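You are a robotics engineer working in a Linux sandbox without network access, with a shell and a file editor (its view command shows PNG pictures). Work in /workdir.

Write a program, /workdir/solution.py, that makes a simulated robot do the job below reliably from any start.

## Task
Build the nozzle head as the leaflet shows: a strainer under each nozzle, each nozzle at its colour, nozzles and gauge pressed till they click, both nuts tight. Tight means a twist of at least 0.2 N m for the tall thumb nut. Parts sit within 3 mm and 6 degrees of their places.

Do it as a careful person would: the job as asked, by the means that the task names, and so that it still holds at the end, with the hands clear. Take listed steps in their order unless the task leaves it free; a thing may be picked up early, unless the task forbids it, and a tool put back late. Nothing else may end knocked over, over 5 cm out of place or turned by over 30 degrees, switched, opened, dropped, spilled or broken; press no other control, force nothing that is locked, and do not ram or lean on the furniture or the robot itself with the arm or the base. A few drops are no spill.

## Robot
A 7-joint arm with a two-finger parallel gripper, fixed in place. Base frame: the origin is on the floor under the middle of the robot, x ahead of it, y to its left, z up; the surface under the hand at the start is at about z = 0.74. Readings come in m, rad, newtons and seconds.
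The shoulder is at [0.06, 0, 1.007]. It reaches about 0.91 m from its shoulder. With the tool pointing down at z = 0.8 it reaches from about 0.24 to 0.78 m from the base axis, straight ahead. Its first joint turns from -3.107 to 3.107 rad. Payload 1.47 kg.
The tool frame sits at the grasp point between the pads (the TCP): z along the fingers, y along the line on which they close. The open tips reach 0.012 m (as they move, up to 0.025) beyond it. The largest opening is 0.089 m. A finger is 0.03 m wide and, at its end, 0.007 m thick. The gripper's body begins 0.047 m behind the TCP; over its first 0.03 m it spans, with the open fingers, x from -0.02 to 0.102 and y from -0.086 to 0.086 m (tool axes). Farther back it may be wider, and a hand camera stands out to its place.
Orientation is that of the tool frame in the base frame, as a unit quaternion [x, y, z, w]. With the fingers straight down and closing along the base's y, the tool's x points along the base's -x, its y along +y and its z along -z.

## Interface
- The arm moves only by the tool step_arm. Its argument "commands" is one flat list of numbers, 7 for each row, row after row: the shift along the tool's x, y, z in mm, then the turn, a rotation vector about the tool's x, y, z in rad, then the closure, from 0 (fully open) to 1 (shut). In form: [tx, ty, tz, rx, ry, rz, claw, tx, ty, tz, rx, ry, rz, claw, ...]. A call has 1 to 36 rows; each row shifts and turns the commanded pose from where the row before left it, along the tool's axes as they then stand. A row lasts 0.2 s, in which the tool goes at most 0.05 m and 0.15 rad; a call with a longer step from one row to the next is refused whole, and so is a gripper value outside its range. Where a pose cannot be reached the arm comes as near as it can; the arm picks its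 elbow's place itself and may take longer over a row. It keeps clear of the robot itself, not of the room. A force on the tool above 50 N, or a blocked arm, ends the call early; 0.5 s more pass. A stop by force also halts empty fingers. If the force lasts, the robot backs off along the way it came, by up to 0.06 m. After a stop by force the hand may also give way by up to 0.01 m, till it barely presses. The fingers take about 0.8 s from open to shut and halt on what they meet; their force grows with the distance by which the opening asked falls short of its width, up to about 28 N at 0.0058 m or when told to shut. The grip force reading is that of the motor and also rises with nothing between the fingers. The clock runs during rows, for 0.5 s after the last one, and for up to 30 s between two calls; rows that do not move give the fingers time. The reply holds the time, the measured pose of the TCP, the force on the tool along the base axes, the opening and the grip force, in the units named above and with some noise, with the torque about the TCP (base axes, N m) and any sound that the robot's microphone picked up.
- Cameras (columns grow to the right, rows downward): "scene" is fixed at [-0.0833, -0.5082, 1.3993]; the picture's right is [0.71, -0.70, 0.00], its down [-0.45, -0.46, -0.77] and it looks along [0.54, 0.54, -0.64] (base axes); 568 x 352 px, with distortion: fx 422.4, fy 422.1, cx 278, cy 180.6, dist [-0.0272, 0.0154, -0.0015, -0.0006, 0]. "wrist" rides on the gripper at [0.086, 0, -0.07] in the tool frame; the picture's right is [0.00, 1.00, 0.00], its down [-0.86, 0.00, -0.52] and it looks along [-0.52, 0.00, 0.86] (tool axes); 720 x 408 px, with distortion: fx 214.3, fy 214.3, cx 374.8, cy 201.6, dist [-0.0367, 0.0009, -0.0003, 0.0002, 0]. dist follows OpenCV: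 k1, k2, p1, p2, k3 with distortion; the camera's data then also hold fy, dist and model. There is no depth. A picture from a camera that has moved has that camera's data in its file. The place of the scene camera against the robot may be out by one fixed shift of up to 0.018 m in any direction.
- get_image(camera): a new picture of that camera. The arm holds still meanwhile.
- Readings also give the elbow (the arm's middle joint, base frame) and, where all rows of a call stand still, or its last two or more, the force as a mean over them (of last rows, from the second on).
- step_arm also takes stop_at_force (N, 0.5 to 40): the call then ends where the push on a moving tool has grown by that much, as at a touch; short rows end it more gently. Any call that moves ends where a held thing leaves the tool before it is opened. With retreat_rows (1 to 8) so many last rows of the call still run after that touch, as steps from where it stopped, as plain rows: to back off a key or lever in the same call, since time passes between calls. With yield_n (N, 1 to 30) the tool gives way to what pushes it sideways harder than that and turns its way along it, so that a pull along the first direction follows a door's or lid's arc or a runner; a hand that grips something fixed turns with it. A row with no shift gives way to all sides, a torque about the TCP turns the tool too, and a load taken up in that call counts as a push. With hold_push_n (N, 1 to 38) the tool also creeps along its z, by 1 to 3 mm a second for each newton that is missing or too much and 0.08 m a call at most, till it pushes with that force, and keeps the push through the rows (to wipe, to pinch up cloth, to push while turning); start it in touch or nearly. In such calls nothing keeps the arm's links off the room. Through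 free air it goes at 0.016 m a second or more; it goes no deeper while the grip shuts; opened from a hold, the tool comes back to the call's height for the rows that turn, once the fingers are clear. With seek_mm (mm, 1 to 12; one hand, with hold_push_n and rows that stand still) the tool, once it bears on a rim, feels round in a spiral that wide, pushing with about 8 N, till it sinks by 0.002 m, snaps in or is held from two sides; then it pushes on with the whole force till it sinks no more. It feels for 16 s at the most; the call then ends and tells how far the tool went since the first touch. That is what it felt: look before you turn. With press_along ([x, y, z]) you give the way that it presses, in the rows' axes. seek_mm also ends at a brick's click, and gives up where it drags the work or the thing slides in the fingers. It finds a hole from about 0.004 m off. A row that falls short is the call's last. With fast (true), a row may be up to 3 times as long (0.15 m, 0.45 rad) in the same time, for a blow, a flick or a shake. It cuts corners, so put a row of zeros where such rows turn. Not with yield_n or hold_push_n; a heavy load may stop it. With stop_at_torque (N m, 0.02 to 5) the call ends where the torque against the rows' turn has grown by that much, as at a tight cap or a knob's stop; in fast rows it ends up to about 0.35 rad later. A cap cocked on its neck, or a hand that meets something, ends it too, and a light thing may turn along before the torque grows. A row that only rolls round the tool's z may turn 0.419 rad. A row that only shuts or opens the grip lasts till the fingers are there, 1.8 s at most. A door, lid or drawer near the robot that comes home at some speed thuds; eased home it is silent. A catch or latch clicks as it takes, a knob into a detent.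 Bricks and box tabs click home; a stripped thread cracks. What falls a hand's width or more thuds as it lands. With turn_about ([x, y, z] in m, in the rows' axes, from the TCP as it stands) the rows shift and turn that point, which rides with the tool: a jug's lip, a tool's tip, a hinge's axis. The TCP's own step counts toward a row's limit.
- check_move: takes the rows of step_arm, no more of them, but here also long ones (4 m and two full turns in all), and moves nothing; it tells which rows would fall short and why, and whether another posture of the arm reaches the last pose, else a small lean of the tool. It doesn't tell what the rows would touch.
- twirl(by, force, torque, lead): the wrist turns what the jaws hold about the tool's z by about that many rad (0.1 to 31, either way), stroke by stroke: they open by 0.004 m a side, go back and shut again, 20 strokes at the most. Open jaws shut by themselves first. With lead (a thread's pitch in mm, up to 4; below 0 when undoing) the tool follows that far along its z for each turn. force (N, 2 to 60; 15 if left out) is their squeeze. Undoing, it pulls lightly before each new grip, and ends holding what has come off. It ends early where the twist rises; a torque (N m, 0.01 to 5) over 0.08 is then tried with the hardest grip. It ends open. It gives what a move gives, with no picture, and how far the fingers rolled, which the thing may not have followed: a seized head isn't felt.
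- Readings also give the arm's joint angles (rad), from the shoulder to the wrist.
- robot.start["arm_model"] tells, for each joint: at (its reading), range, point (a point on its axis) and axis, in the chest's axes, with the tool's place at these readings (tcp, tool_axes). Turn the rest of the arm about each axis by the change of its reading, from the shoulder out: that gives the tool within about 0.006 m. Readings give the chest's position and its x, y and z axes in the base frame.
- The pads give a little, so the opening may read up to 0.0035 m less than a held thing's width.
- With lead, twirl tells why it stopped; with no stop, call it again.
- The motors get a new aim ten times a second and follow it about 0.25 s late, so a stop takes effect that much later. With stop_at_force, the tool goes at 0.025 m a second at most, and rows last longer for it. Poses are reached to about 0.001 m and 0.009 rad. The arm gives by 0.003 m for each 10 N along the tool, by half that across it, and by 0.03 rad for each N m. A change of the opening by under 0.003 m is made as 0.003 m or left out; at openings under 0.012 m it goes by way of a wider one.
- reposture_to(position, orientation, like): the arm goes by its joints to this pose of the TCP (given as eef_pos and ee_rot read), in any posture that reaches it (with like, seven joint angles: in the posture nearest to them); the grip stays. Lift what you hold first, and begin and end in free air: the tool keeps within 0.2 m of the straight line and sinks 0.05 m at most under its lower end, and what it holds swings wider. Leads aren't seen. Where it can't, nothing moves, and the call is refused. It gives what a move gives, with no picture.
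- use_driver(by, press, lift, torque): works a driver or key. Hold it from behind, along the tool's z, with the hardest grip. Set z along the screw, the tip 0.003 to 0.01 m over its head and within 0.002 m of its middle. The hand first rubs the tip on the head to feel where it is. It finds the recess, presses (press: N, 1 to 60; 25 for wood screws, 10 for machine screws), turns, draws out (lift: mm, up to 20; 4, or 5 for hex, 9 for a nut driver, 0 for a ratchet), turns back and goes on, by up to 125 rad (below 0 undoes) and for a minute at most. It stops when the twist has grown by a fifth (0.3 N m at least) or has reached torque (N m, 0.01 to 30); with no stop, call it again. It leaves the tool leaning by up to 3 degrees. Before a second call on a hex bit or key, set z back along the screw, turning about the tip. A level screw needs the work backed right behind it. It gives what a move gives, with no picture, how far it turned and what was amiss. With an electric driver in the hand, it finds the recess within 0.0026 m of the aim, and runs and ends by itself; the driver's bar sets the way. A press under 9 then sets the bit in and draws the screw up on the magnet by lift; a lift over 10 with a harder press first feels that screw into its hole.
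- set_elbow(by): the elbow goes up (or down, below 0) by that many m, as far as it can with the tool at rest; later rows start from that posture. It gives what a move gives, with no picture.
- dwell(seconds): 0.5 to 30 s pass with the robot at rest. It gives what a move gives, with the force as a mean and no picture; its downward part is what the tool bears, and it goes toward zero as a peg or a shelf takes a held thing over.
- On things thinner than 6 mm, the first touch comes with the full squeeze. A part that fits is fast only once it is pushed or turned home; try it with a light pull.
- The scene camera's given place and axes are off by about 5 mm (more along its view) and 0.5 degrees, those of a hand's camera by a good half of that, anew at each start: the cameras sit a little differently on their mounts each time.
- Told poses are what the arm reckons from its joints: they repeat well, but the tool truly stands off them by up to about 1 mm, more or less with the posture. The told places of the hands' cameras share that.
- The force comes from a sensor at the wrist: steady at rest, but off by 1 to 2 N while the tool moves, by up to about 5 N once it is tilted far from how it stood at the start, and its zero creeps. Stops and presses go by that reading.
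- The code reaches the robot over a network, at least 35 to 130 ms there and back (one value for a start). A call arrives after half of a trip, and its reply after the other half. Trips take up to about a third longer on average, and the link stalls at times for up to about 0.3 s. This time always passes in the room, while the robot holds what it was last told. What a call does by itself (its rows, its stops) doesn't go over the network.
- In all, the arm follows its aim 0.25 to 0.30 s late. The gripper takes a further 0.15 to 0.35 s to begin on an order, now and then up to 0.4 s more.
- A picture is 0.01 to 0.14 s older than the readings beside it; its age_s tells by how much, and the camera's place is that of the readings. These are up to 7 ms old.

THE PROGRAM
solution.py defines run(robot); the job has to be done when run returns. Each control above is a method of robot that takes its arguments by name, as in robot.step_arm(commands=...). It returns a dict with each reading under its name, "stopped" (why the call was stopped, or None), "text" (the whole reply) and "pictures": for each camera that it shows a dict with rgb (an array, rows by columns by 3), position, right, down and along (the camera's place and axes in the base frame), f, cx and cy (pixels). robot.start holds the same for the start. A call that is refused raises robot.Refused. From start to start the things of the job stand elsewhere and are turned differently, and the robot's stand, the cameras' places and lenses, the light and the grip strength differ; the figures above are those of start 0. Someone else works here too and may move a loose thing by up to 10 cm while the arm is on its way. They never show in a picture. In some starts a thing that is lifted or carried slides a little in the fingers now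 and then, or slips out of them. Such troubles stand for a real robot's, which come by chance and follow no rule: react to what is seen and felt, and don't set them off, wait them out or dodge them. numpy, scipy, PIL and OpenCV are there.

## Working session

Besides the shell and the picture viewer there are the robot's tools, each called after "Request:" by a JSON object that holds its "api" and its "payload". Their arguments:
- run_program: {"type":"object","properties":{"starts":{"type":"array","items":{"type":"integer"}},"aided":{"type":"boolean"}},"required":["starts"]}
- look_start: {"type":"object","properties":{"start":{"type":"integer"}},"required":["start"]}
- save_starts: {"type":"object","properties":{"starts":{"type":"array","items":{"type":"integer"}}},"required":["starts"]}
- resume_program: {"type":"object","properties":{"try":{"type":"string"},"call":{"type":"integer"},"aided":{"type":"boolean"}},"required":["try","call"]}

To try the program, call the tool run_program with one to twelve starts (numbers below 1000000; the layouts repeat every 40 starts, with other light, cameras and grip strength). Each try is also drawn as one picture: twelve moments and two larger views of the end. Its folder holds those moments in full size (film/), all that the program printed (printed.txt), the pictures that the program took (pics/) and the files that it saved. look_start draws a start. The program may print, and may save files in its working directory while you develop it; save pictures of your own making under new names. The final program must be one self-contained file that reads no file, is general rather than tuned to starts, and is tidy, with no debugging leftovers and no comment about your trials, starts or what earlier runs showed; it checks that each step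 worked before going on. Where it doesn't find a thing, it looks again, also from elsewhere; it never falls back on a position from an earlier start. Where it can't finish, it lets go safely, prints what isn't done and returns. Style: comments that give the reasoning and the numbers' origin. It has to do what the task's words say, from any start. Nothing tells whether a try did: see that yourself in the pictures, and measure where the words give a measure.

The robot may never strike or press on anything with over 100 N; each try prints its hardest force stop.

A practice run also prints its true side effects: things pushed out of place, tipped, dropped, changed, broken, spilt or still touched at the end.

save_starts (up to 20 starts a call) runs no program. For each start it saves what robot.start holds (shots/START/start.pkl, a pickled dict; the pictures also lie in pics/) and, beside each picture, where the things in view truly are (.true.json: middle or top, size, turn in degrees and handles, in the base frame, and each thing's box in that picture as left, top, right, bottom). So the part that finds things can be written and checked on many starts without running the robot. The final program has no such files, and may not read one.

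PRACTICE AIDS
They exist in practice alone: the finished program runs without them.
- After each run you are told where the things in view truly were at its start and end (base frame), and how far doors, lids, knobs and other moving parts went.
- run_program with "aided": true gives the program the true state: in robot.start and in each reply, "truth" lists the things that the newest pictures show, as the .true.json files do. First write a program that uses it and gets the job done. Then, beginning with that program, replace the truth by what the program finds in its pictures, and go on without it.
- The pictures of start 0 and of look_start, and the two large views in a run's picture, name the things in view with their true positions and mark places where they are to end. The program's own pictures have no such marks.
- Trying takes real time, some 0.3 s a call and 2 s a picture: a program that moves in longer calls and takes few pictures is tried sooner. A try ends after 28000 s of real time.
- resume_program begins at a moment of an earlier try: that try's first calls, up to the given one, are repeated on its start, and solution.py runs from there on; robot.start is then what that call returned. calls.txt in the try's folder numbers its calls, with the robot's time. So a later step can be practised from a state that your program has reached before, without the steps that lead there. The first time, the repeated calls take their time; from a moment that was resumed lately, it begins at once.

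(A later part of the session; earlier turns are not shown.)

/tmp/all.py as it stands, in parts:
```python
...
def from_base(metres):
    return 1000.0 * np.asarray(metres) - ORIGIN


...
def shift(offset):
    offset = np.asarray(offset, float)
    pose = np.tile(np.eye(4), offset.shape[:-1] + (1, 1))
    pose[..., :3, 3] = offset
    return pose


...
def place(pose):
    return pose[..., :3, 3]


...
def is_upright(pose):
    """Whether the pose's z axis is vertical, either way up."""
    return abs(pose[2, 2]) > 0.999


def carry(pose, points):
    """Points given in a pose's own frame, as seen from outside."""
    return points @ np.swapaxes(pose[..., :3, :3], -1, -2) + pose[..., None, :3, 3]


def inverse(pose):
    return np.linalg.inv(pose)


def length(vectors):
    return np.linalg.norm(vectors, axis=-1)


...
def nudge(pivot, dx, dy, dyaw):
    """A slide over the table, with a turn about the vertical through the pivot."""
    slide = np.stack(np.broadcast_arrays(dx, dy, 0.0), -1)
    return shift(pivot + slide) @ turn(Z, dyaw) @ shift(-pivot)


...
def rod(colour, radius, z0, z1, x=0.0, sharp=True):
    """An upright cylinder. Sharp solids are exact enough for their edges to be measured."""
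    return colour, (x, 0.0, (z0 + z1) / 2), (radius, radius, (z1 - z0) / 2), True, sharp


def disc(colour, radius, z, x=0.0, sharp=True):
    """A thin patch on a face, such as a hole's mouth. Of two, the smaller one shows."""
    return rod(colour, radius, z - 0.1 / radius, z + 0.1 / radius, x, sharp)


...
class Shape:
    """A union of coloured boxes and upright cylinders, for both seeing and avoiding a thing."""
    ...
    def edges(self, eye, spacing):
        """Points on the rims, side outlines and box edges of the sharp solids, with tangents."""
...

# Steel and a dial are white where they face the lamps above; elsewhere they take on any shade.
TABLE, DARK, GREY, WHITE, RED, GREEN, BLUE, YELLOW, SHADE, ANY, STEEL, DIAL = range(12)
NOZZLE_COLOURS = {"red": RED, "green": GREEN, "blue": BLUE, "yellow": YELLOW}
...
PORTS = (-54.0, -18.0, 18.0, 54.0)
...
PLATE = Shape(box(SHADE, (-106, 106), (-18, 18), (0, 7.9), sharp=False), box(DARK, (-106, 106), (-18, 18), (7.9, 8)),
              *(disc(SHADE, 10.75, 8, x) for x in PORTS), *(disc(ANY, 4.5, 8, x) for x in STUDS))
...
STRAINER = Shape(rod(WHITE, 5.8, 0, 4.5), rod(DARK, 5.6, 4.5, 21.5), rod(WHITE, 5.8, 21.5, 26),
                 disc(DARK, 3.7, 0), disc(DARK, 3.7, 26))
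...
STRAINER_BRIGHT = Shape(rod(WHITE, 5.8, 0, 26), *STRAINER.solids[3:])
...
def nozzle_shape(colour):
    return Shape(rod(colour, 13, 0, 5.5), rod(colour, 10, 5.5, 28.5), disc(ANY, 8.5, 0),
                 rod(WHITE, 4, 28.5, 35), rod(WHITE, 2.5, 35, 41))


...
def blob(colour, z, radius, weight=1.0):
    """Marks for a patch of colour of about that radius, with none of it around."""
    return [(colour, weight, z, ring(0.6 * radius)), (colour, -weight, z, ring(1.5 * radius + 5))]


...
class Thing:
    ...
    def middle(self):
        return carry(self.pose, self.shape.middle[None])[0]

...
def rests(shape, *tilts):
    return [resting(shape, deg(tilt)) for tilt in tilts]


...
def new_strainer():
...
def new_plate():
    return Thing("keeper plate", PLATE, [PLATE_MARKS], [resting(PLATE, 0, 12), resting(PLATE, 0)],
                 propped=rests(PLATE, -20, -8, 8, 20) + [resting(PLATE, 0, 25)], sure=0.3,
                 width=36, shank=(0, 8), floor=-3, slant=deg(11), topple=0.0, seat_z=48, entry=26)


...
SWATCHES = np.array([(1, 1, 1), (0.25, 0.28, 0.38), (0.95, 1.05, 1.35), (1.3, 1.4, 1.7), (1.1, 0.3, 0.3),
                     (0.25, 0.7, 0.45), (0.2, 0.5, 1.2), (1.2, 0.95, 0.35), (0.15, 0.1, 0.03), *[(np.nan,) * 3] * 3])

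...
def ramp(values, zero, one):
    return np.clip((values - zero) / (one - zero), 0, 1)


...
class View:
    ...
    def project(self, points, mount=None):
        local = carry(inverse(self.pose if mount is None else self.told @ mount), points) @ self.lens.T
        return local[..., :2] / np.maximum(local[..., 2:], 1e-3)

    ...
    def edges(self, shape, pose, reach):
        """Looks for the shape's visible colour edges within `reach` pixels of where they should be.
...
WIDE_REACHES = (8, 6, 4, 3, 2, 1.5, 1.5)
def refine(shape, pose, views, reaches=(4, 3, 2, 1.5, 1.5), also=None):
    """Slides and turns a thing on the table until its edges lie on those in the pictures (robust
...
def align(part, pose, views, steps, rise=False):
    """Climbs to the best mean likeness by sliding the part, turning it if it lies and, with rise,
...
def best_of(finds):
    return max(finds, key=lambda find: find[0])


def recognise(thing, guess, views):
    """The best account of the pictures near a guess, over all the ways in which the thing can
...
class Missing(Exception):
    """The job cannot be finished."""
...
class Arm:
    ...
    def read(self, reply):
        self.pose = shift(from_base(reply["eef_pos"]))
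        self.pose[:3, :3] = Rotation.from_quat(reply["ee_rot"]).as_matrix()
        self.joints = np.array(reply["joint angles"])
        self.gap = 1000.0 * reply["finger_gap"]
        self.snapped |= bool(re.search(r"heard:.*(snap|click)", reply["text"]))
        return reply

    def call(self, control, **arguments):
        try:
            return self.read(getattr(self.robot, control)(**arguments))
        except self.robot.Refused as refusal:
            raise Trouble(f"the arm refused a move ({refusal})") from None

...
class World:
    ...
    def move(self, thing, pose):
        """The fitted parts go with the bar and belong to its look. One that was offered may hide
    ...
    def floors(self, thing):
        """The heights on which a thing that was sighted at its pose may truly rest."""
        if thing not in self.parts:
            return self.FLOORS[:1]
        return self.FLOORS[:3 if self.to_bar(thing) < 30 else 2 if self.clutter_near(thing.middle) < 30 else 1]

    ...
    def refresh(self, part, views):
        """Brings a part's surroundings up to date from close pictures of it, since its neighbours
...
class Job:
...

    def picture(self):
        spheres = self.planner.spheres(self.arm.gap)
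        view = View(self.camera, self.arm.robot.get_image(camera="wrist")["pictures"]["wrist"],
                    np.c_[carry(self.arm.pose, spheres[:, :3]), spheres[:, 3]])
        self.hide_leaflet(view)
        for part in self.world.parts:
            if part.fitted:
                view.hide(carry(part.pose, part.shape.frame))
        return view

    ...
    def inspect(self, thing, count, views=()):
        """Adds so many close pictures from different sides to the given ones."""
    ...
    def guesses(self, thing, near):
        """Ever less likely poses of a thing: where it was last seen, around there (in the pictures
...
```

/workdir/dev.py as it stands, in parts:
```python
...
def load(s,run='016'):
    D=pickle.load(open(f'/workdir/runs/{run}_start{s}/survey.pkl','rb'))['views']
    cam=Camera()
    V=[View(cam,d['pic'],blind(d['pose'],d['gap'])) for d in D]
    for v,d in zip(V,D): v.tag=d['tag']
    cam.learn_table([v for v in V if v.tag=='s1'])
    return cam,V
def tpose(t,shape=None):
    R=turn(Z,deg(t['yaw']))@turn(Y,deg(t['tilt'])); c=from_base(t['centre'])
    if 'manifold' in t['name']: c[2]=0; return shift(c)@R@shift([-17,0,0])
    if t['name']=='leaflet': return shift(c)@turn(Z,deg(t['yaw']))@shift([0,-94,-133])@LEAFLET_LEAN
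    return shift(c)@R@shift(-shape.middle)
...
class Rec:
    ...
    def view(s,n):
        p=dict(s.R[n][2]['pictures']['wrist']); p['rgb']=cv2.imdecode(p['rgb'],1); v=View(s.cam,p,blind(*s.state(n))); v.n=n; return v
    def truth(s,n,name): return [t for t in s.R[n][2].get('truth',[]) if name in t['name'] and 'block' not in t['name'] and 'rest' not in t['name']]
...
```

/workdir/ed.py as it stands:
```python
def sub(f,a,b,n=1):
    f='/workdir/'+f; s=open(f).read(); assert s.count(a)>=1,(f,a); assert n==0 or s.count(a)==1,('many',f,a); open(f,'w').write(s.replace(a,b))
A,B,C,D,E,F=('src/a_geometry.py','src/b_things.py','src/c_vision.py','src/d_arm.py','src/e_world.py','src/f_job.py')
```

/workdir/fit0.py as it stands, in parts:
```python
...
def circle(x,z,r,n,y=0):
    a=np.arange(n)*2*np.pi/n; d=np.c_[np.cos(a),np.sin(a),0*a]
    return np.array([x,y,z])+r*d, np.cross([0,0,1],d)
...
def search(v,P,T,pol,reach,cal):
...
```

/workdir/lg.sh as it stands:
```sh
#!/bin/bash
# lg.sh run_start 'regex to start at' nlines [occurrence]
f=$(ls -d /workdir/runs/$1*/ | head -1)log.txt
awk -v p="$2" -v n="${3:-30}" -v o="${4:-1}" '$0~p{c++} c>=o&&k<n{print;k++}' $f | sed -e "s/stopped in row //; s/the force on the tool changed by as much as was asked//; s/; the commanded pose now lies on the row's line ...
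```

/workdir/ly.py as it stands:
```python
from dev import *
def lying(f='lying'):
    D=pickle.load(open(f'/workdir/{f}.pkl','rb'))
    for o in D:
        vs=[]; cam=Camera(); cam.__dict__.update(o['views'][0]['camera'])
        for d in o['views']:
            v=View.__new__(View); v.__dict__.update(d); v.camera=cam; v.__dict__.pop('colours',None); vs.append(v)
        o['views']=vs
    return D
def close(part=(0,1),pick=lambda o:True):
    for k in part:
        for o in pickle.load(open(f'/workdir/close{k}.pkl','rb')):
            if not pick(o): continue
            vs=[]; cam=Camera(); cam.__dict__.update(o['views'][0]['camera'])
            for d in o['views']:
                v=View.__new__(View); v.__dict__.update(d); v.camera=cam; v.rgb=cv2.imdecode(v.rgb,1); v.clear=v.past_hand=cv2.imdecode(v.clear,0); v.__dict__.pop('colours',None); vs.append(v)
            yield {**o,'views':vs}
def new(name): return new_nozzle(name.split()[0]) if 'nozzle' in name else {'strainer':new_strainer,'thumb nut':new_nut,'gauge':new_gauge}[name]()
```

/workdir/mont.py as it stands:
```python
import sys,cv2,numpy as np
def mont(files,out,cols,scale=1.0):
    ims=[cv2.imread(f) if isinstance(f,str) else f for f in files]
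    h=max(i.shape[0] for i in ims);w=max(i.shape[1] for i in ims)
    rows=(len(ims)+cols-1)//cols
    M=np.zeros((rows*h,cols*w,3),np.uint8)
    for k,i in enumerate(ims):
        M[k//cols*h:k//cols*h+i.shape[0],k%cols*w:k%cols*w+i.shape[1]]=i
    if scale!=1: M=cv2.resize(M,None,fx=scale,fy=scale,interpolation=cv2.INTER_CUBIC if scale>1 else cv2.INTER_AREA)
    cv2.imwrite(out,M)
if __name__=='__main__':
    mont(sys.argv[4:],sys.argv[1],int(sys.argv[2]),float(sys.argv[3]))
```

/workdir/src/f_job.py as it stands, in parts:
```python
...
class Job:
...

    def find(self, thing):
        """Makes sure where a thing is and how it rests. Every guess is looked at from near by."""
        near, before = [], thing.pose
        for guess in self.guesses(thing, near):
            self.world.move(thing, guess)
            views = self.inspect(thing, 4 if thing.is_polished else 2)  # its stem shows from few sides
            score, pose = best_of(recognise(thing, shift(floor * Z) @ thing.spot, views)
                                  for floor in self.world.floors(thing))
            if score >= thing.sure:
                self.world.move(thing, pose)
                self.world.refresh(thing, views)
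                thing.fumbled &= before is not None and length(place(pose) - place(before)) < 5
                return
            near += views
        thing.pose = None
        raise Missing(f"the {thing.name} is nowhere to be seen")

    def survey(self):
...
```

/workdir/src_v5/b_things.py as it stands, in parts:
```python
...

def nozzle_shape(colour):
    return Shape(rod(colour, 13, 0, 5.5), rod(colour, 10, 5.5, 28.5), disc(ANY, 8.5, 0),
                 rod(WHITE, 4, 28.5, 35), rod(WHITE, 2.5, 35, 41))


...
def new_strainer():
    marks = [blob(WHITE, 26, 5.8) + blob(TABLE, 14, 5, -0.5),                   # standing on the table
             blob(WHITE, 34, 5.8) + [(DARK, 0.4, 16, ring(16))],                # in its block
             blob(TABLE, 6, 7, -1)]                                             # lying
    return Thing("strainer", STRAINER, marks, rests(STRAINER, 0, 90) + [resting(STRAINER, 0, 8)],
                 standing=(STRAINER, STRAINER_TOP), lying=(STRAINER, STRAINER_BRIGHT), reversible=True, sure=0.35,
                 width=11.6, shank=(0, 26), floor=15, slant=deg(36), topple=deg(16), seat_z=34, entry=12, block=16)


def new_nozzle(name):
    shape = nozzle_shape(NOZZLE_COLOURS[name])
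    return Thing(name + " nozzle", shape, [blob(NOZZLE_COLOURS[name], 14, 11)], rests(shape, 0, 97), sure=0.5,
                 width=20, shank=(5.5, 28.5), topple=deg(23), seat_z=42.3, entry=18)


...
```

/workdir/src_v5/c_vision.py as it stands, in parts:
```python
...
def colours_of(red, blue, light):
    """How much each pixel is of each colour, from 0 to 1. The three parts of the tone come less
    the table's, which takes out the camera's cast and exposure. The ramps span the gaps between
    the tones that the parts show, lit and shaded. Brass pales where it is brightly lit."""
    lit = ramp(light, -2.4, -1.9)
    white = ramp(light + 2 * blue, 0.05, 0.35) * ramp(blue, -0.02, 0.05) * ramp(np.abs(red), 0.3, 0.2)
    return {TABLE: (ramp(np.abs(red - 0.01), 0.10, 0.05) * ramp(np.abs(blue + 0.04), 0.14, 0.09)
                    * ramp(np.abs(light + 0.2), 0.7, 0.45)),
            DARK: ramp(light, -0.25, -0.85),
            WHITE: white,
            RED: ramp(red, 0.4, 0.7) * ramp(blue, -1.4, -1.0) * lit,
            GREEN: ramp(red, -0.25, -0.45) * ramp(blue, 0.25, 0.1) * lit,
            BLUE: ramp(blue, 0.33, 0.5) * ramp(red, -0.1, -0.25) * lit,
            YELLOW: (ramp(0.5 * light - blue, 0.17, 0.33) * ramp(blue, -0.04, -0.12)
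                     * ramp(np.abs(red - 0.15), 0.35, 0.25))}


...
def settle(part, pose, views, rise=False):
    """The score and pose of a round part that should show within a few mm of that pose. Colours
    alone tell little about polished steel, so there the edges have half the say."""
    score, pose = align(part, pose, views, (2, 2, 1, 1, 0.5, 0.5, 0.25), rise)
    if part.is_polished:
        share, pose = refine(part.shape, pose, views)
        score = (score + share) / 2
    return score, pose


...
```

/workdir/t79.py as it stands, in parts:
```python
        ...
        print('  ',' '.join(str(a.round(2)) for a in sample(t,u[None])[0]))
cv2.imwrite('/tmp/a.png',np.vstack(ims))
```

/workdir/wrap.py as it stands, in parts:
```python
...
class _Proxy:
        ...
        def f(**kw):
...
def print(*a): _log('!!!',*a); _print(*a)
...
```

```bash
cd /workdir && export OMP_NUM_THREADS=1 OPENBLAS_NUM_THREADS=1; python - <<'EOF'
from ed import *
sub(C,'''            RED: ramp(red, 0.4, 0.7) * ramp(blue, -1.4, -1.0) * lit,''','''            RED: ramp(red + 0.45 * np.minimum(blue, 0), 0.3, 0.55) * ramp(light, -2.8, -2.3),''')
sub(B,'''def nozzle_shape(colour):
    return Shape(rod(colour, 13, 0, 5.5), rod(colour, 10, 5.5, 28.5), disc(ANY, 8.5, 0),
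                 rod(WHITE, 4, 28.5, 35), rod(WHITE, 2.5, 35, 41))''','''def nozzle_shape(colour, tip):
    return Shape(rod(colour, 13, 0, 5.5), rod(colour, 10, 5.5, 28.5), disc(ANY, 8.5, 0),
                 rod(tip, 4, 28.5, 35), rod(tip, 2.5, 35, 41))''')
sub(B,'''    shape = nozzle_shape(NOZZLE_COLOURS[name])
    return Thing(name + " nozzle", shape, [blob(NOZZLE_COLOURS[name], 14, 11)], rests(shape, 0, 97), sure=0.5,
                 width=20,''','''    shape, standing = (nozzle_shape(NOZZLE_COLOURS[name], tip) for tip in (WHITE, ANY))  # the tip is steel
    return Thing(name + " nozzle", shape, [blob(NOZZLE_COLOURS[name], 14, 11)], rests(shape, 0, 97),
                 standing=(standing,), sure=0.5, width=20,''')
EOF
cat > t81.py <<'EOF'
from ly import *
import sys
rng=np.random.default_rng(0); out=[]
for o in close((int(sys.argv[1]),),lambda o:'nozzle' in o['name']):
    s=new(o['name']); rs=s.rests; row=[]
    g=shift(o['c']*[1,1,0]+[*rng.normal(0,2,2),0])
    for r in rs:
        s.rests=[r]; sc,P=recognise(s,g,o['views']); row+=[sc,length(carry(P,s.shape.middle[None])[0]-o['c'])]
    out.append((o['name'],o['t']['tilt'],o['sc'],*row,o['run'],o['n'],o['c'][2]))
pickle.dump(out,open(f'/tmp/o81_{sys.argv[1]}.pkl','wb'))
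EOF
cat > t82.py <<'EOF'
import pickle,numpy as np
np.set_printoptions(precision=2,linewidth=170,suppress=True)
O=sum((pickle.load(open(f'/tmp/o81_{k}.pkl','rb')) for k in (0,1)),[])
for name in sorted({o[0] for o in O}):
    S=np.array([o[2:7] for o in O if o[0]==name and o[1]<10]); L=np.array([o[2:7] for o in O if o[0]==name and o[1]>80])
    print(name,'stand',len(S),'old',np.sort(S[:,0])[:3],'new',np.sort(S[:,1])[:4],'margin',np.sort(S[:,1]-S[:,3])[:3],'err',np.sort(S[:,2])[-3:])
    print(name,'lie  ',len(L),'old',np.sort(L[:,0])[:3],'new',np.sort(L[:,3])[:4],'margin',np.sort(L[:,3]-L[:,1])[:3],'err',np.sort(L[:,4])[-3:],'as standing',np.sort(L[:,1])[-3:])
EOF
(python t81.py 0 & python t81.py 1; wait); python t82.py
```

```text
blue nozzle stand 30 old [0.5  0.53 0.54] new [0.74 0.79 0.79 0.81] margin [0.31 0.32 0.33] err [1.45 1.51 1.72]
blue nozzle lie   69 old [0.36 0.38 0.4 ] new [0.66 0.66 0.66 0.67] margin [0.13 0.16 0.17] err [1.96 2.48 2.59] as standing [0.56 0.56 0.56]
green nozzle stand 34 old [0.49 0.51 0.54] new [0.71 0.71 0.73 0.77] margin [0.25 0.27 0.27] err [1.69 1.71 2.18]
green nozzle lie   61 old [0.43 0.64 0.67] new [0.64 0.68 0.68 0.69] margin [0.08 0.17 0.17] err [2.15 2.15 2.32] as standing [0.56 0.58 0.67]
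red nozzle stand 47 old [0.44 0.44 0.45] new [0.76 0.77 0.79 0.79] margin [0.31 0.32 0.33] err [1.57 1.63 2.68]
red nozzle lie   52 old [0.44 0.63 0.64] new [0.64 0.68 0.68 0.69] margin [0.1  0.14 0.14] err [1.66 1.92 2.11] as standing [0.55 0.55 0.63]
yellow nozzle stand 33 old [0.57 0.57 0.59] new [0.81 0.82 0.86 0.86] margin [0.32 0.35 0.36] err [1.29 1.59 1.84]
yellow nozzle lie   55 old [0.48 0.6  0.65] new [0.6  0.65 0.65 0.68] margin [0.05 0.07 0.07] err [1.52 1.53 1.59] as standing [0.7  0.71 0.74]
```

```bash
cd /workdir && export OMP_NUM_THREADS=1 OPENBLAS_NUM_THREADS=1; python - <<'EOF'
from ed import *
sub(B,'''def nozzle_shape(colour, tip):
    return Shape(rod(colour, 13, 0, 5.5), rod(colour, 10, 5.5, 28.5), disc(ANY, 8.5, 0),
                 rod(tip, 4, 28.5, 35), rod(tip, 2.5, 35, 41))''','''def nozzle_shape(colour, neck):
    return Shape(rod(colour, 13, 0, 5.5), rod(colour, 10, 5.5, 28.5), disc(ANY, 8.5, 0),
                 rod(neck, 4, 28.5, 35), rod(WHITE, 2.5, 35, 41))''')
sub(B,'''(nozzle_shape(NOZZLE_COLOURS[name], tip) for tip in (WHITE, ANY))  # the tip is steel''','''(nozzle_shape(NOZZLE_COLOURS[name], neck) for neck in (WHITE, ANY))  # the neck is steel''')
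EOF
(python t81.py 0 & python t81.py 1; wait); python t82.py
cat > t83.py <<'EOF'
from ly import *
import sys
rng=np.random.default_rng(0); out=[]
for o in close((int(sys.argv[1]),),lambda o:'nozzle' in o['name']):
    s=new(o['name']); a=rng.uniform(0,7); d=rng.uniform(6,26)
    g=shift(o['c']*[1,1,0]+[d*np.cos(a),d*np.sin(a),0]); row=[]
    for k in range(2):
        sc,P=recognise(s,g,o['views']); s.pose=P; g=s.spot; row+=[sc,length(s.middle-o['c'])]
    out.append((d,*row))
np.save(f'/tmp/o83_{sys.argv[1]}.npy',out)
EOF
(python t83.py 0 & python t83.py 1; wait); python - <<'EOF'
import numpy as np
O=np.vstack([np.load(f'/tmp/o83_{k}.npy') for k in (0,1)])
for a in (1,3): print(len(O),'wrong',(O[:,a+1]>4).sum(),'scores',np.sort(O[O[:,a+1]>4,a])[::-1][:14].round(2),(O[O[:,a+1]>4,a]>.5).sum())
EOF
```

```text
blue nozzle stand 30 old [0.5  0.53 0.54] new [0.61 0.66 0.66 0.67] margin [0.18 0.18 0.2 ] err [1.61 1.69 1.76]
blue nozzle lie   69 old [0.36 0.38 0.4 ] new [0.66 0.66 0.66 0.67] margin [0.21 0.24 0.25] err [1.96 2.48 2.59] as standing [0.47 0.48 0.49]
green nozzle stand 34 old [0.49 0.51 0.54] new [0.61 0.62 0.64 0.64] margin [0.14 0.17 0.18] err [1.6  1.71 2.18]
green nozzle lie   61 old [0.43 0.64 0.67] new [0.64 0.68 0.68 0.69] margin [0.22 0.23 0.25] err [2.15 2.15 2.32] as standing [0.46 0.47 0.53]
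red nozzle stand 47 old [0.44 0.44 0.45] new [0.64 0.66 0.66 0.66] margin [0.18 0.19 0.19] err [1.63 1.76 2.91]
red nozzle lie   52 old [0.44 0.63 0.64] new [0.64 0.68 0.68 0.69] margin [0.22 0.23 0.24] err [1.66 1.92 2.11] as standing [0.46 0.46 0.48]
yellow nozzle stand 33 old [0.57 0.57 0.59] new [0.69 0.71 0.72 0.73] margin [0.21 0.22 0.23] err [1.28 1.59 2.09]
yellow nozzle lie   55 old [0.48 0.6  0.65] new [0.6  0.65 0.65 0.68] margin [0.16 0.17 0.19] err [1.52 1.53 1.59] as standing [0.56 0.57 0.58]
381 wrong 6 scores [0.53 0.5  0.48 0.4  0.38 0.36] 1
381 wrong 0 scores [] 0
```

```bash
cd /workdir && export OMP_NUM_THREADS=1 OPENBLAS_NUM_THREADS=1; cat > t84.py <<'EOF'
from ly import *
import sys
s=new_strainer(); s.rests=[s.rests[1]]; out=[]
def ev(tag,o,vs):
    sc,P=recognise(s,shift(o['c']*[1,1,0]),vs); row=[sc,length(carry(P,s.shape.middle[None])[0]-o['c'])]
    for look in (STRAINER,STRAINER_BRIGHT):
        sh,P2=refine(look,P,vs); row+=[sh,length(carry(P2,s.shape.middle[None])[0]-o['c'])]
    out.append((tag,row))
k=int(sys.argv[1])
for o in close((k,),lambda o:o['name']=='strainer'):
    if o['c'][2]<8: ev('lie',o,o['views']); ev('lie1',o,o['views'][:1])
    elif len(out)%3==0: ev('stand',o,o['views'])
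    else: out.append(('x',0))
if k==0:
    for o in lying('junk'): ev('junk',o,o['views'])
else:
    for o in lying():
        far=[v for v in o['views'] if length(place(v.pose)-o['c'])>205]
        if len(far)>1: ev('far',o,far[-3:])
pickle.dump(out,open(f'/tmp/o84_{k}.pkl','wb'))
EOF
(python t84.py 0 & python t84.py 1; wait); python - <<'EOF'
import pickle,numpy as np
np.set_printoptions(precision=2,linewidth=170,suppress=True)
O=sum((pickle.load(open(f'/tmp/o84_{k}.pkl','rb')) for k in (0,1)),[])
for tag in ('lie','lie1','far','stand','junk'):
    A=np.array([r for t,r in O if t==tag]); pos=tag in('lie','lie1','far'); f=(lambda a:np.sort(a)[:9]) if pos else (lambda a:np.sort(a)[::-1][:9])
    print(tag,len(A)); print('  col ',f(A[:,0])); print('  edge',f(A[:,2])); print('  e2  ',f(np.maximum(A[:,2],A[:,4]))); print('  mean',f((A[:,0]+A[:,2])/2));print('  mean2',f((A[:,0]+np.maximum(A[:,2],A[:,4]))/2))
    if pos: print('  err col',np.percentile(A[:,1],[50,90,100]),'edge',np.percentile(A[:,3],[50,90,100]),np.percentile(np.where(A[:,2]>A[:,4],A[:,3],A[:,5]),[50,90,100]))
EOF
```

```text
lie 58
  col  [0.26 0.26 0.27 0.27 0.28 0.28 0.31 0.32 0.33]
  edge [0.26 0.28 0.28 0.29 0.33 0.34 0.34 0.35 0.35]
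  e2   [0.26 0.29 0.32 0.34 0.34 0.35 0.37 0.37 0.41]
  mean [0.26 0.29 0.31 0.32 0.33 0.35 0.36 0.37 0.37]
  mean2 [0.26 0.29 0.31 0.34 0.36 0.37 0.37 0.38 0.38]
  err col [1.08 2.19 4.11] edge [1.16 2.   3.46] [1.16 1.94 3.46]
lie1 58
  col  [0.21 0.23 0.25 0.27 0.28 0.29 0.31 0.32 0.33]
  edge [0.2  0.2  0.25 0.25 0.29 0.31 0.31 0.33 0.36]
  e2   [0.23 0.31 0.36 0.36 0.36 0.38 0.4  0.41 0.42]
  mean [0.3  0.31 0.31 0.31 0.32 0.35 0.36 0.38 0.39]
  mean2 [0.31 0.32 0.35 0.38 0.38 0.39 0.4  0.41 0.41]
  err col [1.16 2.45 4.46] edge [1.08 2.4  3.46] [1.06 2.27 5.07]
far 15
  col  [0.29 0.36 0.37 0.41 0.41 0.41 0.45 0.46 0.47]
  edge [0.38 0.42 0.43 0.46 0.49 0.56 0.56 0.56 0.6 ]
  e2   [0.38 0.42 0.43 0.46 0.49 0.56 0.56 0.56 0.6 ]
  mean [0.38 0.4  0.41 0.43 0.48 0.48 0.51 0.52 0.52]
  mean2 [0.38 0.4  0.41 0.43 0.48 0.48 0.51 0.52 0.52]
  err col [1.44 2.61 3.16] edge [1.07 2.35 3.17] [1.07 2.35 3.17]
stand 71
  col  [0.27 0.26 0.26 0.26 0.25 0.25 0.24 0.24 0.24]
  edge [0.26 0.24 0.23 0.23 0.22 0.22 0.22 0.22 0.21]
  e2   [0.26 0.24 0.23 0.23 0.22 0.22 0.22 0.22 0.21]
  mean [0.24 0.24 0.23 0.23 0.23 0.22 0.22 0.22 0.22]
  mean2 [0.24 0.24 0.23 0.23 0.23 0.22 0.22 0.22 0.22]
junk 116
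  col  [0.42 0.39 0.38 0.37 0.37 0.35 0.34 0.33 0.33]
  edge [0.29 0.22 0.22 0.21 0.21 0.2  0.2  0.19 0.18]
  e2   [0.43 0.3  0.29 0.29 0.28 0.23 0.23 0.22 0.22]
  mean [0.29 0.28 0.26 0.26 0.26 0.24 0.24 0.23 0.22]
  mean2 [0.4  0.36 0.32 0.3  0.27 0.26 0.26 0.25 0.25]
```

```bash
cd /workdir && export OMP_NUM_THREADS=1 OPENBLAS_NUM_THREADS=1; python - <<'EOF'
from ed import *
sub(C,'''    alone tell little about polished steel, so there the edges have half the say."""
    score, pose = align(part, pose, views, (2, 2, 1, 1, 0.5, 0.5, 0.25), rise)
    if part.is_polished:
''','''    alone tell little about polished steel, or about a strainer that lies in its own shadow, so
    there the edges have half the say."""
    score, pose = align(part, pose, views, (2, 2, 1, 1, 0.5, 0.5, 0.25), rise)
    if part.is_polished or (part.shape is STRAINER and not is_upright(pose)):
''')
sub(B,'reversible=True, sure=0.35,','reversible=True, sure=0.32,')
sub(F,'''    def find(self, thing):
        """Makes sure where a thing is and how it rests. Every guess is looked at from near by."""
        near, before = [], thing.pose
        for guess in self.guesses(thing, near):
            self.world.move(thing, guess)
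            views = self.inspect(thing, 4 if thing.is_polished else 2)  # its stem shows from few sides
            score, pose = best_of(recognise(thing, shift(floor * Z) @ thing.spot, views)
                                  for floor in self.world.floors(thing))
            if score >= thing.sure:
                self.world.move(thing, pose)
                self.world.refresh(thing, views)
                thing.fumbled &= before is not None and length(place(pose) - place(before)) < 5
                return
            near += views
        thing.pose = None
        raise Missing(f"the {thing.name} is nowhere to be seen")
''','''    def examine(self, thing, guess):
        """Looks at a guess from near by. Gives a score, the thing's pose and the pictures."""
        self.world.move(thing, guess)
        views, finds = self.inspect(thing, 4 if thing.is_polished else 2), []  # its stem shows from few sides
        for _ in range(2):  # from a guess that is far off, the fit may come out end for end
            finds += [recognise(thing, shift(floor * Z) @ thing.spot, views) for floor in self.world.floors(thing)]
            before, thing.pose = thing.spot, best_of(finds)[1]
            if length(place(thing.spot) - place(before)) < 5:
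                break
        return *best_of(finds), views

    def find(self, thing):
        """Makes sure where a thing is and how it rests. If no guess proves sure, a likely one will
        do, as the hand looks once more before it goes down."""
        near, before, finds = [], thing.pose, [(0.0, None, [])]
        for guess in self.guesses(thing, near):
            finds.append(self.examine(thing, guess))
            if finds[-1][0] >= thing.sure:
                break
            near += finds[-1][2]
        score, pose, views = best_of(finds)
        if score < 0.75 * thing.sure:
            thing.pose = None
            raise Missing(f"the {thing.name} is nowhere to be seen")
        self.world.move(thing, pose)
        self.world.refresh(thing, views)
        thing.fumbled &= before is not None and length(place(pose) - place(before)) < 5
''')
EOF
for f in runs/02[4-7]*/log.txt; do grep -m1 "recognise keeper plate f0" $f | awk '{for(i=1;i<=NF;i++) if($i=="f0") printf "%s ", $(i+1)}'; done; echo; W=200 ./lg.sh 027_start10 "DROP keeper" 50 | grep -v " f16\| f44\|follow bar"
```

```text
0.74 0.77 0.71 0.75 0.55 0.78 0.81 0.69 0.68 0.52 0.76 0.47 0.32 0.72 0.57 0.68 0.69 0.49 0.66 0.61 0.55 0.63 0.58 0.67 0.74 0.63 0.48 0.79 
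[514 834s] DROP keeper plate f 0.92 [387. 480. 151.]
[516 837s] !!! Trying again: the keeper plate has slipped.
[516 837s] recover
[517 838s] ===== keeper plate 0.0
[524 848s] height_on_seat keeper plate 0.0 None [0.06, 0.0, 0.0, 0.0, 0.0, 0.02, 0.0, 0.0, 0.03, 0.0, 0.0, 0.0, 0.0, 0.0, 0.0, 0.0, 0.04, 0.0, 0.0, 0.0, 0.0, 0.0, 0.01, 0.01]
[530 860s] recognise keeper plate f0 0.13 at [384. 476. 16.] tilt 0 err [-76.6 -51.3 12. ] ttilt 0 dyaw -170.4
[530 860s] sightings keeper plate [(0.19, 460, 528, 4), (0.16, 180, 657, 4)]
[530 860s] sightings keeper plate []
[530 860s] sightings keeper plate [(0.2, 234, 616, 60)]
[568 910s] sightings keeper plate [(0.3, 459, 532, 4), (0.19, 491, 492, 4)]
[568 910s] sightings thumb nut [(0.78, 386, 130, 13), (0.6, 373, 643, 12), (0.32, 261, 627, 12)]
[568 910s] sightings gauge [(0.51, 475, 221, 20), (0.43, 346, 741, 15), (0.22, 834, 91, 15)]
[568 910s] sightings keeper plate [(0.3, 459, 532, 4), (0.19, 491, 492, 4)]
[576 953s] recognise keeper plate f0 0.36 at [461. 528. 4.] tilt 0 err [0.2 0.7 0. ] ttilt 0 dyaw 180.0
[576 953s] refresh
[576 953s] plan_fitting inf None
[576 953s] plan_staging inf None
[576 953s] PINCH inf None
[576 953s] SHOVE keeper plate
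[579 961s] stop4 | row 13: [] z 30.3 gap 0.0 F [-1. 0. 1.]
[581 968s] ===== keeper plate 0.0
[587 977s] recognise keeper plate f0 0.29 at [523. 454. 4.] tilt 0 err [-0.4 0.4 0. ] ttilt 0 dyaw -179.7
[587 977s] sightings keeper plate [(0.3, 523, 454, 4), (0.22, 499, 482, 4), (0.18, 476, 509, 4)]
[594 992s] recognise keeper plate f0 0.22 at [524. 454. 4.] tilt 0 err [ 0.5 -0.4 0. ] ttilt 0 dyaw 0.0
[594 992s] sightings keeper plate []
[594 992s] sightings keeper plate []
[631 1034s] sightings keeper plate [(0.19, 499, 483, 4), (0.15, 522, 455, 4)]
[631 1034s] sightings thumb nut [(0.81, 386, 131, 13), (0.78, 371, 643, 12), (0.3, 250, 637, 12)]
[631 1034s] sightings gauge [(0.64, 474, 223, 20), (0.21, 836, 102, 20)]
[631 1034s] sightings keeper plate [(0.19, 499, 483, 4), (0.15, 522, 455, 4)]
[631 1034s] sightings keeper plate []
[631 1034s] sightings keeper plate []
[665 1096s] sightings keeper plate [(0.37, 523, 455, 4)]
[665 1096s] sightings thumb nut [(0.8, 386, 128, 13), (0.64, 377, 641, 12), (0.36, 285, 623, 12)]
[665 1096s] sightings gauge [(0.61, 475, 222, 20), (0.21, -86, 853, 20)]
[665 1096s] sightings keeper plate [(0.37, 523, 455, 4)]
[673 1138s] recognise keeper plate f0 0.27 at [522. 454. 4.] tilt 0 err [-1.2 0.2 0. ] ttilt 0 dyaw -180.0
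[673 1138s] sightings keeper plate []
[673 1138s] sightings keeper plate []
[673 1138s] !!! Giving up: the keeper plate is nowhere to be seen.
[673 1138s] recover
[676 1161s] !!! Not fitted: keeper plate, thumb nut, thumb nut, gauge.
```

```bash
cd /workdir && export OMP_NUM_THREADS=1 OPENBLAS_NUM_THREADS=1; grep -m1 "recognise keeper plate f0" runs/02[4-7]*/log.txt | grep " 0.32\| 0.4[0-9] at" | cut -c1-150; cat > t85.py <<'EOF'
from dev import *
import sys
ims=[]
for a in sys.argv[1:]:
    run,n=a.split(':'); n=int(n); r=Rec(run); vs=[r.view(k) for k in [k for k in r.pics if k<=n][-2:]]
    t=r.truth(vs[-1].n,'keeper')[0]; s=new_plate(); P=tpose(t,s.shape); print(t)
    sc,P=refine(PLATE,P,vs,WIDE_REACHES); print(run,sc)
    row=[]
    for v in vs:
        im=cv2.resize(v.rgb[...,::-1],None,fx=2,fy=2,interpolation=cv2.INTER_CUBIC)
        Pp,nn,q,w=v.edges(PLATE,P,1.5); u=v.project(carry(P,Pp))
        for a,b,ww,m in zip(u,q,w,nn): cv2.circle(im,tuple(int(k) for k in (a+.5)*2),1,(0,255,0) if ww>0.2 and abs((a-b)@m)<1 else (0,0,255),-1)
        c=(u.mean(0)*2).astype(int); row.append(np.pad(im,((200,200),(330,330),(0,0)))[c[1]:c[1]+400,c[0]:c[0]+660])
    ims.append(np.hstack(row))
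cv2.imwrite('/tmp/a.png',np.vstack(ims))
EOF
```

```text
runs/025_start7/log.txt:[403   699s] recognise keeper plate f0 0.47 at [ 631. -147.   16.] tilt 0 err [-0.5  0.1  0. ] ttilt 0 dyaw -0.1
runs/026_start10/log.txt:[360   617s] recognise keeper plate f0 0.32 at [601. 251.  16.] tilt 0 err [-0.7  0.4  0. ] ttilt 0 dyaw -179.5
runs/026_start23/log.txt:[346   618s] recognise keeper plate f0 0.49 at [ 474. -189.   16.] tilt 0 err [-0.9 -1.2  0. ] ttilt 0 dyaw 0.5
runs/027_start34/log.txt:[558   924s] recognise keeper plate f0 0.48 at [605. 260.  16.] tilt 0 err [0.1 0.1 0. ] ttilt 0 dyaw -0.3
```

```bash
cd /workdir && export OMP_NUM_THREADS=1 OPENBLAS_NUM_THREADS=1; python t85.py 026_start10:360 027_start10:587 025_start7:403
```

```text
{'name': 'keeper plate', 'centre': [0.662, 0.251, 0.756], 'size': [0.212, 0.036, 0.008], 'yaw': -62.0, 'tilt': 0, 'foot_top_z': [0.752, 0.76]}
026_start10 0.3248340361446388
{'name': 'keeper plate', 'centre': [0.583, 0.454, 0.744], 'size': [0.212, 0.036, 0.008], 'yaw': -50.0, 'tilt': 0, 'foot_top_z': [0.74, 0.748]}
027_start10 0.2936592750469242
{'name': 'keeper plate', 'centre': [0.691, -0.147, 0.756], 'size': [0.212, 0.036, 0.008], 'yaw': -62.0, 'tilt': 0, 'foot_top_z': [0.752, 0.76]}
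025_start7 0.4700566321466906
```

View /tmp/a.png

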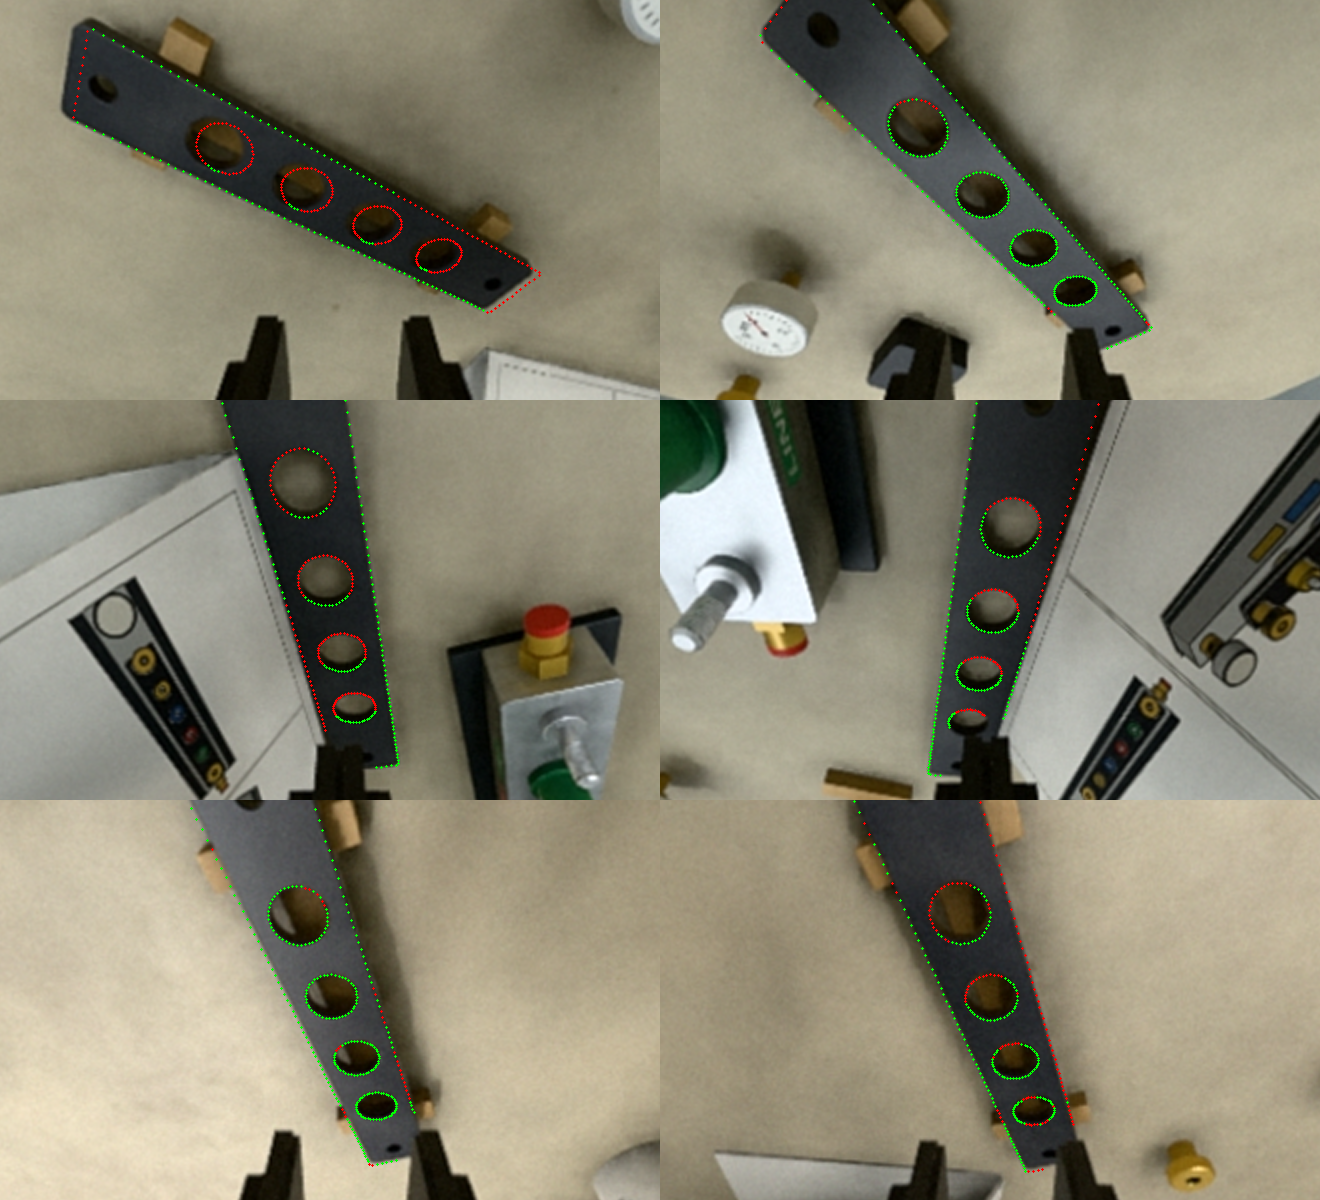

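```bash
cd /workdir && export OMP_NUM_THREADS=1 OPENBLAS_NUM_THREADS=1; cat > t86.py <<'EOF'
from dev import *
for run in ('026_start10','027_start24','025_start7'):
    R=[r for r in pickle.load(open(f'runs/{run}/rec.pkl','rb')) if not isinstance(r[2],str)]; out=[]
    for n,r in enumerate(R):
        if r[0]=='get_image' and 'eef_pos' in R[n-1][2]:
            q=R[n-1][2]; P=shift(from_base(q['eef_pos'])); P[:3,:3]=Rotation.from_quat(q['ee_rot']).as_matrix()
            p=r[2]['pictures']['wrist']; d=place(inverse(P)@shift(from_base(p['position'])))
            aim=from_base(R[n-1][1]['position']) if R[n-1][0]=='reposture_to' else place(P)
            out.append([n,*d,p.get('age_s',-1),length(aim-place(P))])
    out=np.array(out); m=np.median(out[:,1:4],0); e=length(out[:,1:4]-m)
    print(run,np.percentile(e,[50,90,99,100]),'aim err',np.percentile(out[:,5],[50,90,100]))
    if run=='026_start10':
        print(np.c_[out,e][(out[:,0]>350)&(out[:,0]<366)])
        for n in range(352,362): print(n,R[n][0],R[n][2].get('t'),[t['centre'] for t in R[n][2].get('truth',[]) if 'keeper plate'==t['name']],R[n][2].get('joint angles'))
EOF
python t86.py; grep -h "^\[.*plate" runs/02[2-7]*/printed.txt | head -3; ls runs/027_start10; python - <<'EOF'
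import re,glob,numpy as np
for f in sorted(glob.glob('runs/02[2-7]*/log.txt')):
    s=open(f).read(); a=re.search(r'sightings keeper plate \[\(\S+ (\S+), (\S+), (\S+)\)',s); b=re.search(r'recognise keeper plate f0 (\S+) at \[(.*?)\] tilt \d+ err \[(.*?)\]',s)
    if a and b:
        p=np.array(b[2].split(),float)-np.array(b[3].split(),float); d=np.linalg.norm(p-np.array([float(x) for x in a.groups()]))
        if d>5: print(f,round(d),a.groups(),p)
EOF
```

```text
026_start10 [0.41 0.71 1.41 1.64] aim err [0.63 1.3  3.39]
[[357.    87.12  -1.3  -70.37   0.13   1.16   1.64]
 [360.    85.89  -0.06 -69.98   0.13   0.85   0.34]
 [363.    86.1   -0.32 -69.48   0.13   0.77   0.54]]
352 step_arm 605.2 [[0.662, 0.251, 0.756]] [1.021, 0.675, 0.003, 1.541, -0.002, 0.923, 1.759]
353 step_arm 607.2 [[0.662, 0.251, 0.756]] [1.023, 0.672, 0.002, 1.545, -0.002, 0.923, 1.763]
354 step_arm 608.8 [[0.662, 0.251, 0.756]] [1.019, 0.6, 0.002, 1.504, -0.002, 1.035, 1.761]
355 reposture_to 610.0 [[0.662, 0.251, 0.756]] [1.021, 0.55, 0.003, 1.435, -0.002, 1.154, 1.761]
356 reposture_to 611.5 [[0.662, 0.251, 0.756]] [0.353, 0.548, -0.012, 1.656, 0.26, 0.757, 2.264]
357 get_image None [[0.662, 0.251, 0.756]] None
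358 reposture_to 614.2 [[0.662, 0.251, 0.756]] [0.41, 0.759, 0.01, 1.262, 0.014, 1.115, 0.7]
359 reposture_to 616.8 [[0.662, 0.251, 0.756]] [0.478, 0.976, 0.024, 0.859, -0.227, 1.478, -0.866]
360 get_image None [[0.662, 0.251, 0.756]] None
361 step_arm 619.3 [[0.662, 0.251, 0.756]] [0.478, 0.974, 0.023, 0.859, -0.227, 1.478, -0.864]
027_start24 [0.4  0.7  0.96 1.15] aim err [0.66 1.29 2.58]
025_start7 [0.45 0.67 1.12 1.27] aim err [0.61 1.34 2.6 ]
calls.txt
film
film.png
log.txt
pics
printed.txt
rec.pkl
solution.py
runs/026_start22/log.txt 45 ('494', '-60', '16') [489.6 -15.6  16. ]
```

```bash
cd /workdir && export OMP_NUM_THREADS=1 OPENBLAS_NUM_THREADS=1; python - <<'EOF'
from ed import *
sub(F,'''    def picture(self):
        spheres''','''    def picture(self):
        self.arm.call("dwell", seconds=0.5)  # a picture is older than its pose, so the arm has to be at rest
        spheres''')
sub(B,'''# Steel and a dial are white where they face the lamps above; elsewhere they take on any shade.
TABLE, DARK, GREY, WHITE, RED, GREEN, BLUE, YELLOW, SHADE, ANY, STEEL, DIAL = range(12)''','''# A hole may be lighter or darker than its rim. Steel and a dial are white where they face the
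# lamps above; elsewhere they take on any shade.
TABLE, DARK, GREY, WHITE, RED, GREEN, BLUE, YELLOW, SHADE, HOLE, ANY, STEEL, DIAL = range(13)''')
sub(C,'*[(np.nan,) * 3] * 3])','*[(np.nan,) * 3] * 4])')
EOF
cat > t87.py <<'EOF'
from dev import *
import sys,os
P2=Shape(*PLATE.solids[:2],*(disc(HOLE,10.75,8,x) for x in PORTS),*PLATE.solids[6:])
rng=np.random.default_rng(1)
for d in sorted(glob.glob('runs/02[5-7]_start*'))[int(sys.argv[1])::2]:
    ns=sorted({int(l[1:4]) for l in open(d+'/log.txt') if 'recognise keeper plate f0' in l})
    if not ns: continue
    r=Rec(d[5:]); row=[]
    for n in ns[:5]:
        vs=[r.view(k) for k in [k for k in r.pics if k<=n][-2:]]; t=r.truth(vs[-1].n,'keeper')
        if not t or t[0]['tilt']>1: continue
        P=tpose(t[0],PLATE); c=from_base(t[0]['centre']); G=nudge(c,*rng.normal(0,2,2),rng.normal(0,.02))@P; o='z%d'%c[2]
        for S in (PLATE,P2):
            sc,Q=refine(S,G,vs,WIDE_REACHES); sl=max(refine(S,G@shift(x*X),vs,WIDE_REACHES)[0] for x in (-36,36)); o+=' %.2f e%.1f (%.2f)'%(sc,length(place(Q)-place(P)),sl)
        row.append(o)
    print(d[5:],' | '.join(row),flush=True)
EOF
(python t87.py 0 & python t87.py 1; wait)
```

```text
025_start5 z16 0.78 e1.0 (0.43) 0.89 e1.0 (0.46)
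025_start7 z16 0.47 e0.5 (0.34) 0.49 e0.5 (0.34)
026_start10 z16 0.32 e0.8 (0.25) 0.32 e0.8 (0.25)
026_start14 z16 0.73 e0.7 (0.35) 0.76 e0.7 (0.36)
026_start15 z16 0.57 e0.9 (0.38) 0.59 e0.9 (0.38) | z52 0.20 e1.0 (0.05) 0.40 e1.1 (0.28)
026_start21 z16 0.68 e1.2 (0.36) 0.80 e1.2 (0.45) | z9 0.71 e0.9 (0.39) 0.73 e0.9 (0.40) | z9 0.65 e0.7 (0.45) 0.70 e0.7 (0.47)
026_start23 z16 0.50 e1.5 (0.31) 0.54 e1.5 (0.34)
026_start22 z16 0.69 e0.5 (0.42) 0.70 e0.5 (0.42) | z52 0.38 e0.6 (0.24) 0.68 e0.6 (0.32)
026_start8 z16 0.66 e0.8 (0.34) 0.66 e0.8 (0.34) | z53 0.34 e0.9 (0.22) 0.31 e0.7 (0.25)
026_start9 z16 0.59 e0.8 (0.38) 0.59 e0.8 (0.37) | z52 0.46 e0.7 (0.22) 0.58 e0.6 (0.27) | z52 0.00 e6.6 (0.00) 0.00 e6.6 (0.00)
027_start24 z16 0.59 e0.7 (0.37) 0.62 e0.7 (0.40) | z16 0.53 e1.7 (0.31) 0.57 e1.7 (0.37)
027_start10 z16 0.54 e0.9 (0.33) 0.59 e0.8 (0.34) | z4 0.20 e1.8 (0.12) 0.35 e1.6 (0.23) | z4 0.37 e0.8 (0.24) 0.50 e0.8 (0.32) | z4 0.29 e0.4 (0.23) 0.60 e0.6 (0.45) | z4 0.21 e0.7 (0.14) 0.35 e0.6 (0.19)
027_start31 z16 0.74 e1.1 (0.40) 0.76 e1.1 (0.40)
027_start34 z16 0.47 e0.2 (0.33) 0.53 e0.2 (0.35)
027_start16 z16 0.63 e0.8 (0.36) 0.64 e0.8 (0.37) | z4 0.29 e0.6 (0.24) 0.58 e0.5 (0.44)
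027_start38 z16 0.79 e0.8 (0.37) 0.79 e0.8 (0.39)
027_start25 z16 0.66 e0.9 (0.36) 0.73 e0.9 (0.39)
027_start32 z16 0.63 e0.2 (0.33) 0.69 e0.2 (0.36) | z4 0.68 e0.8 (0.36) 0.78 e0.8 (0.40)
```

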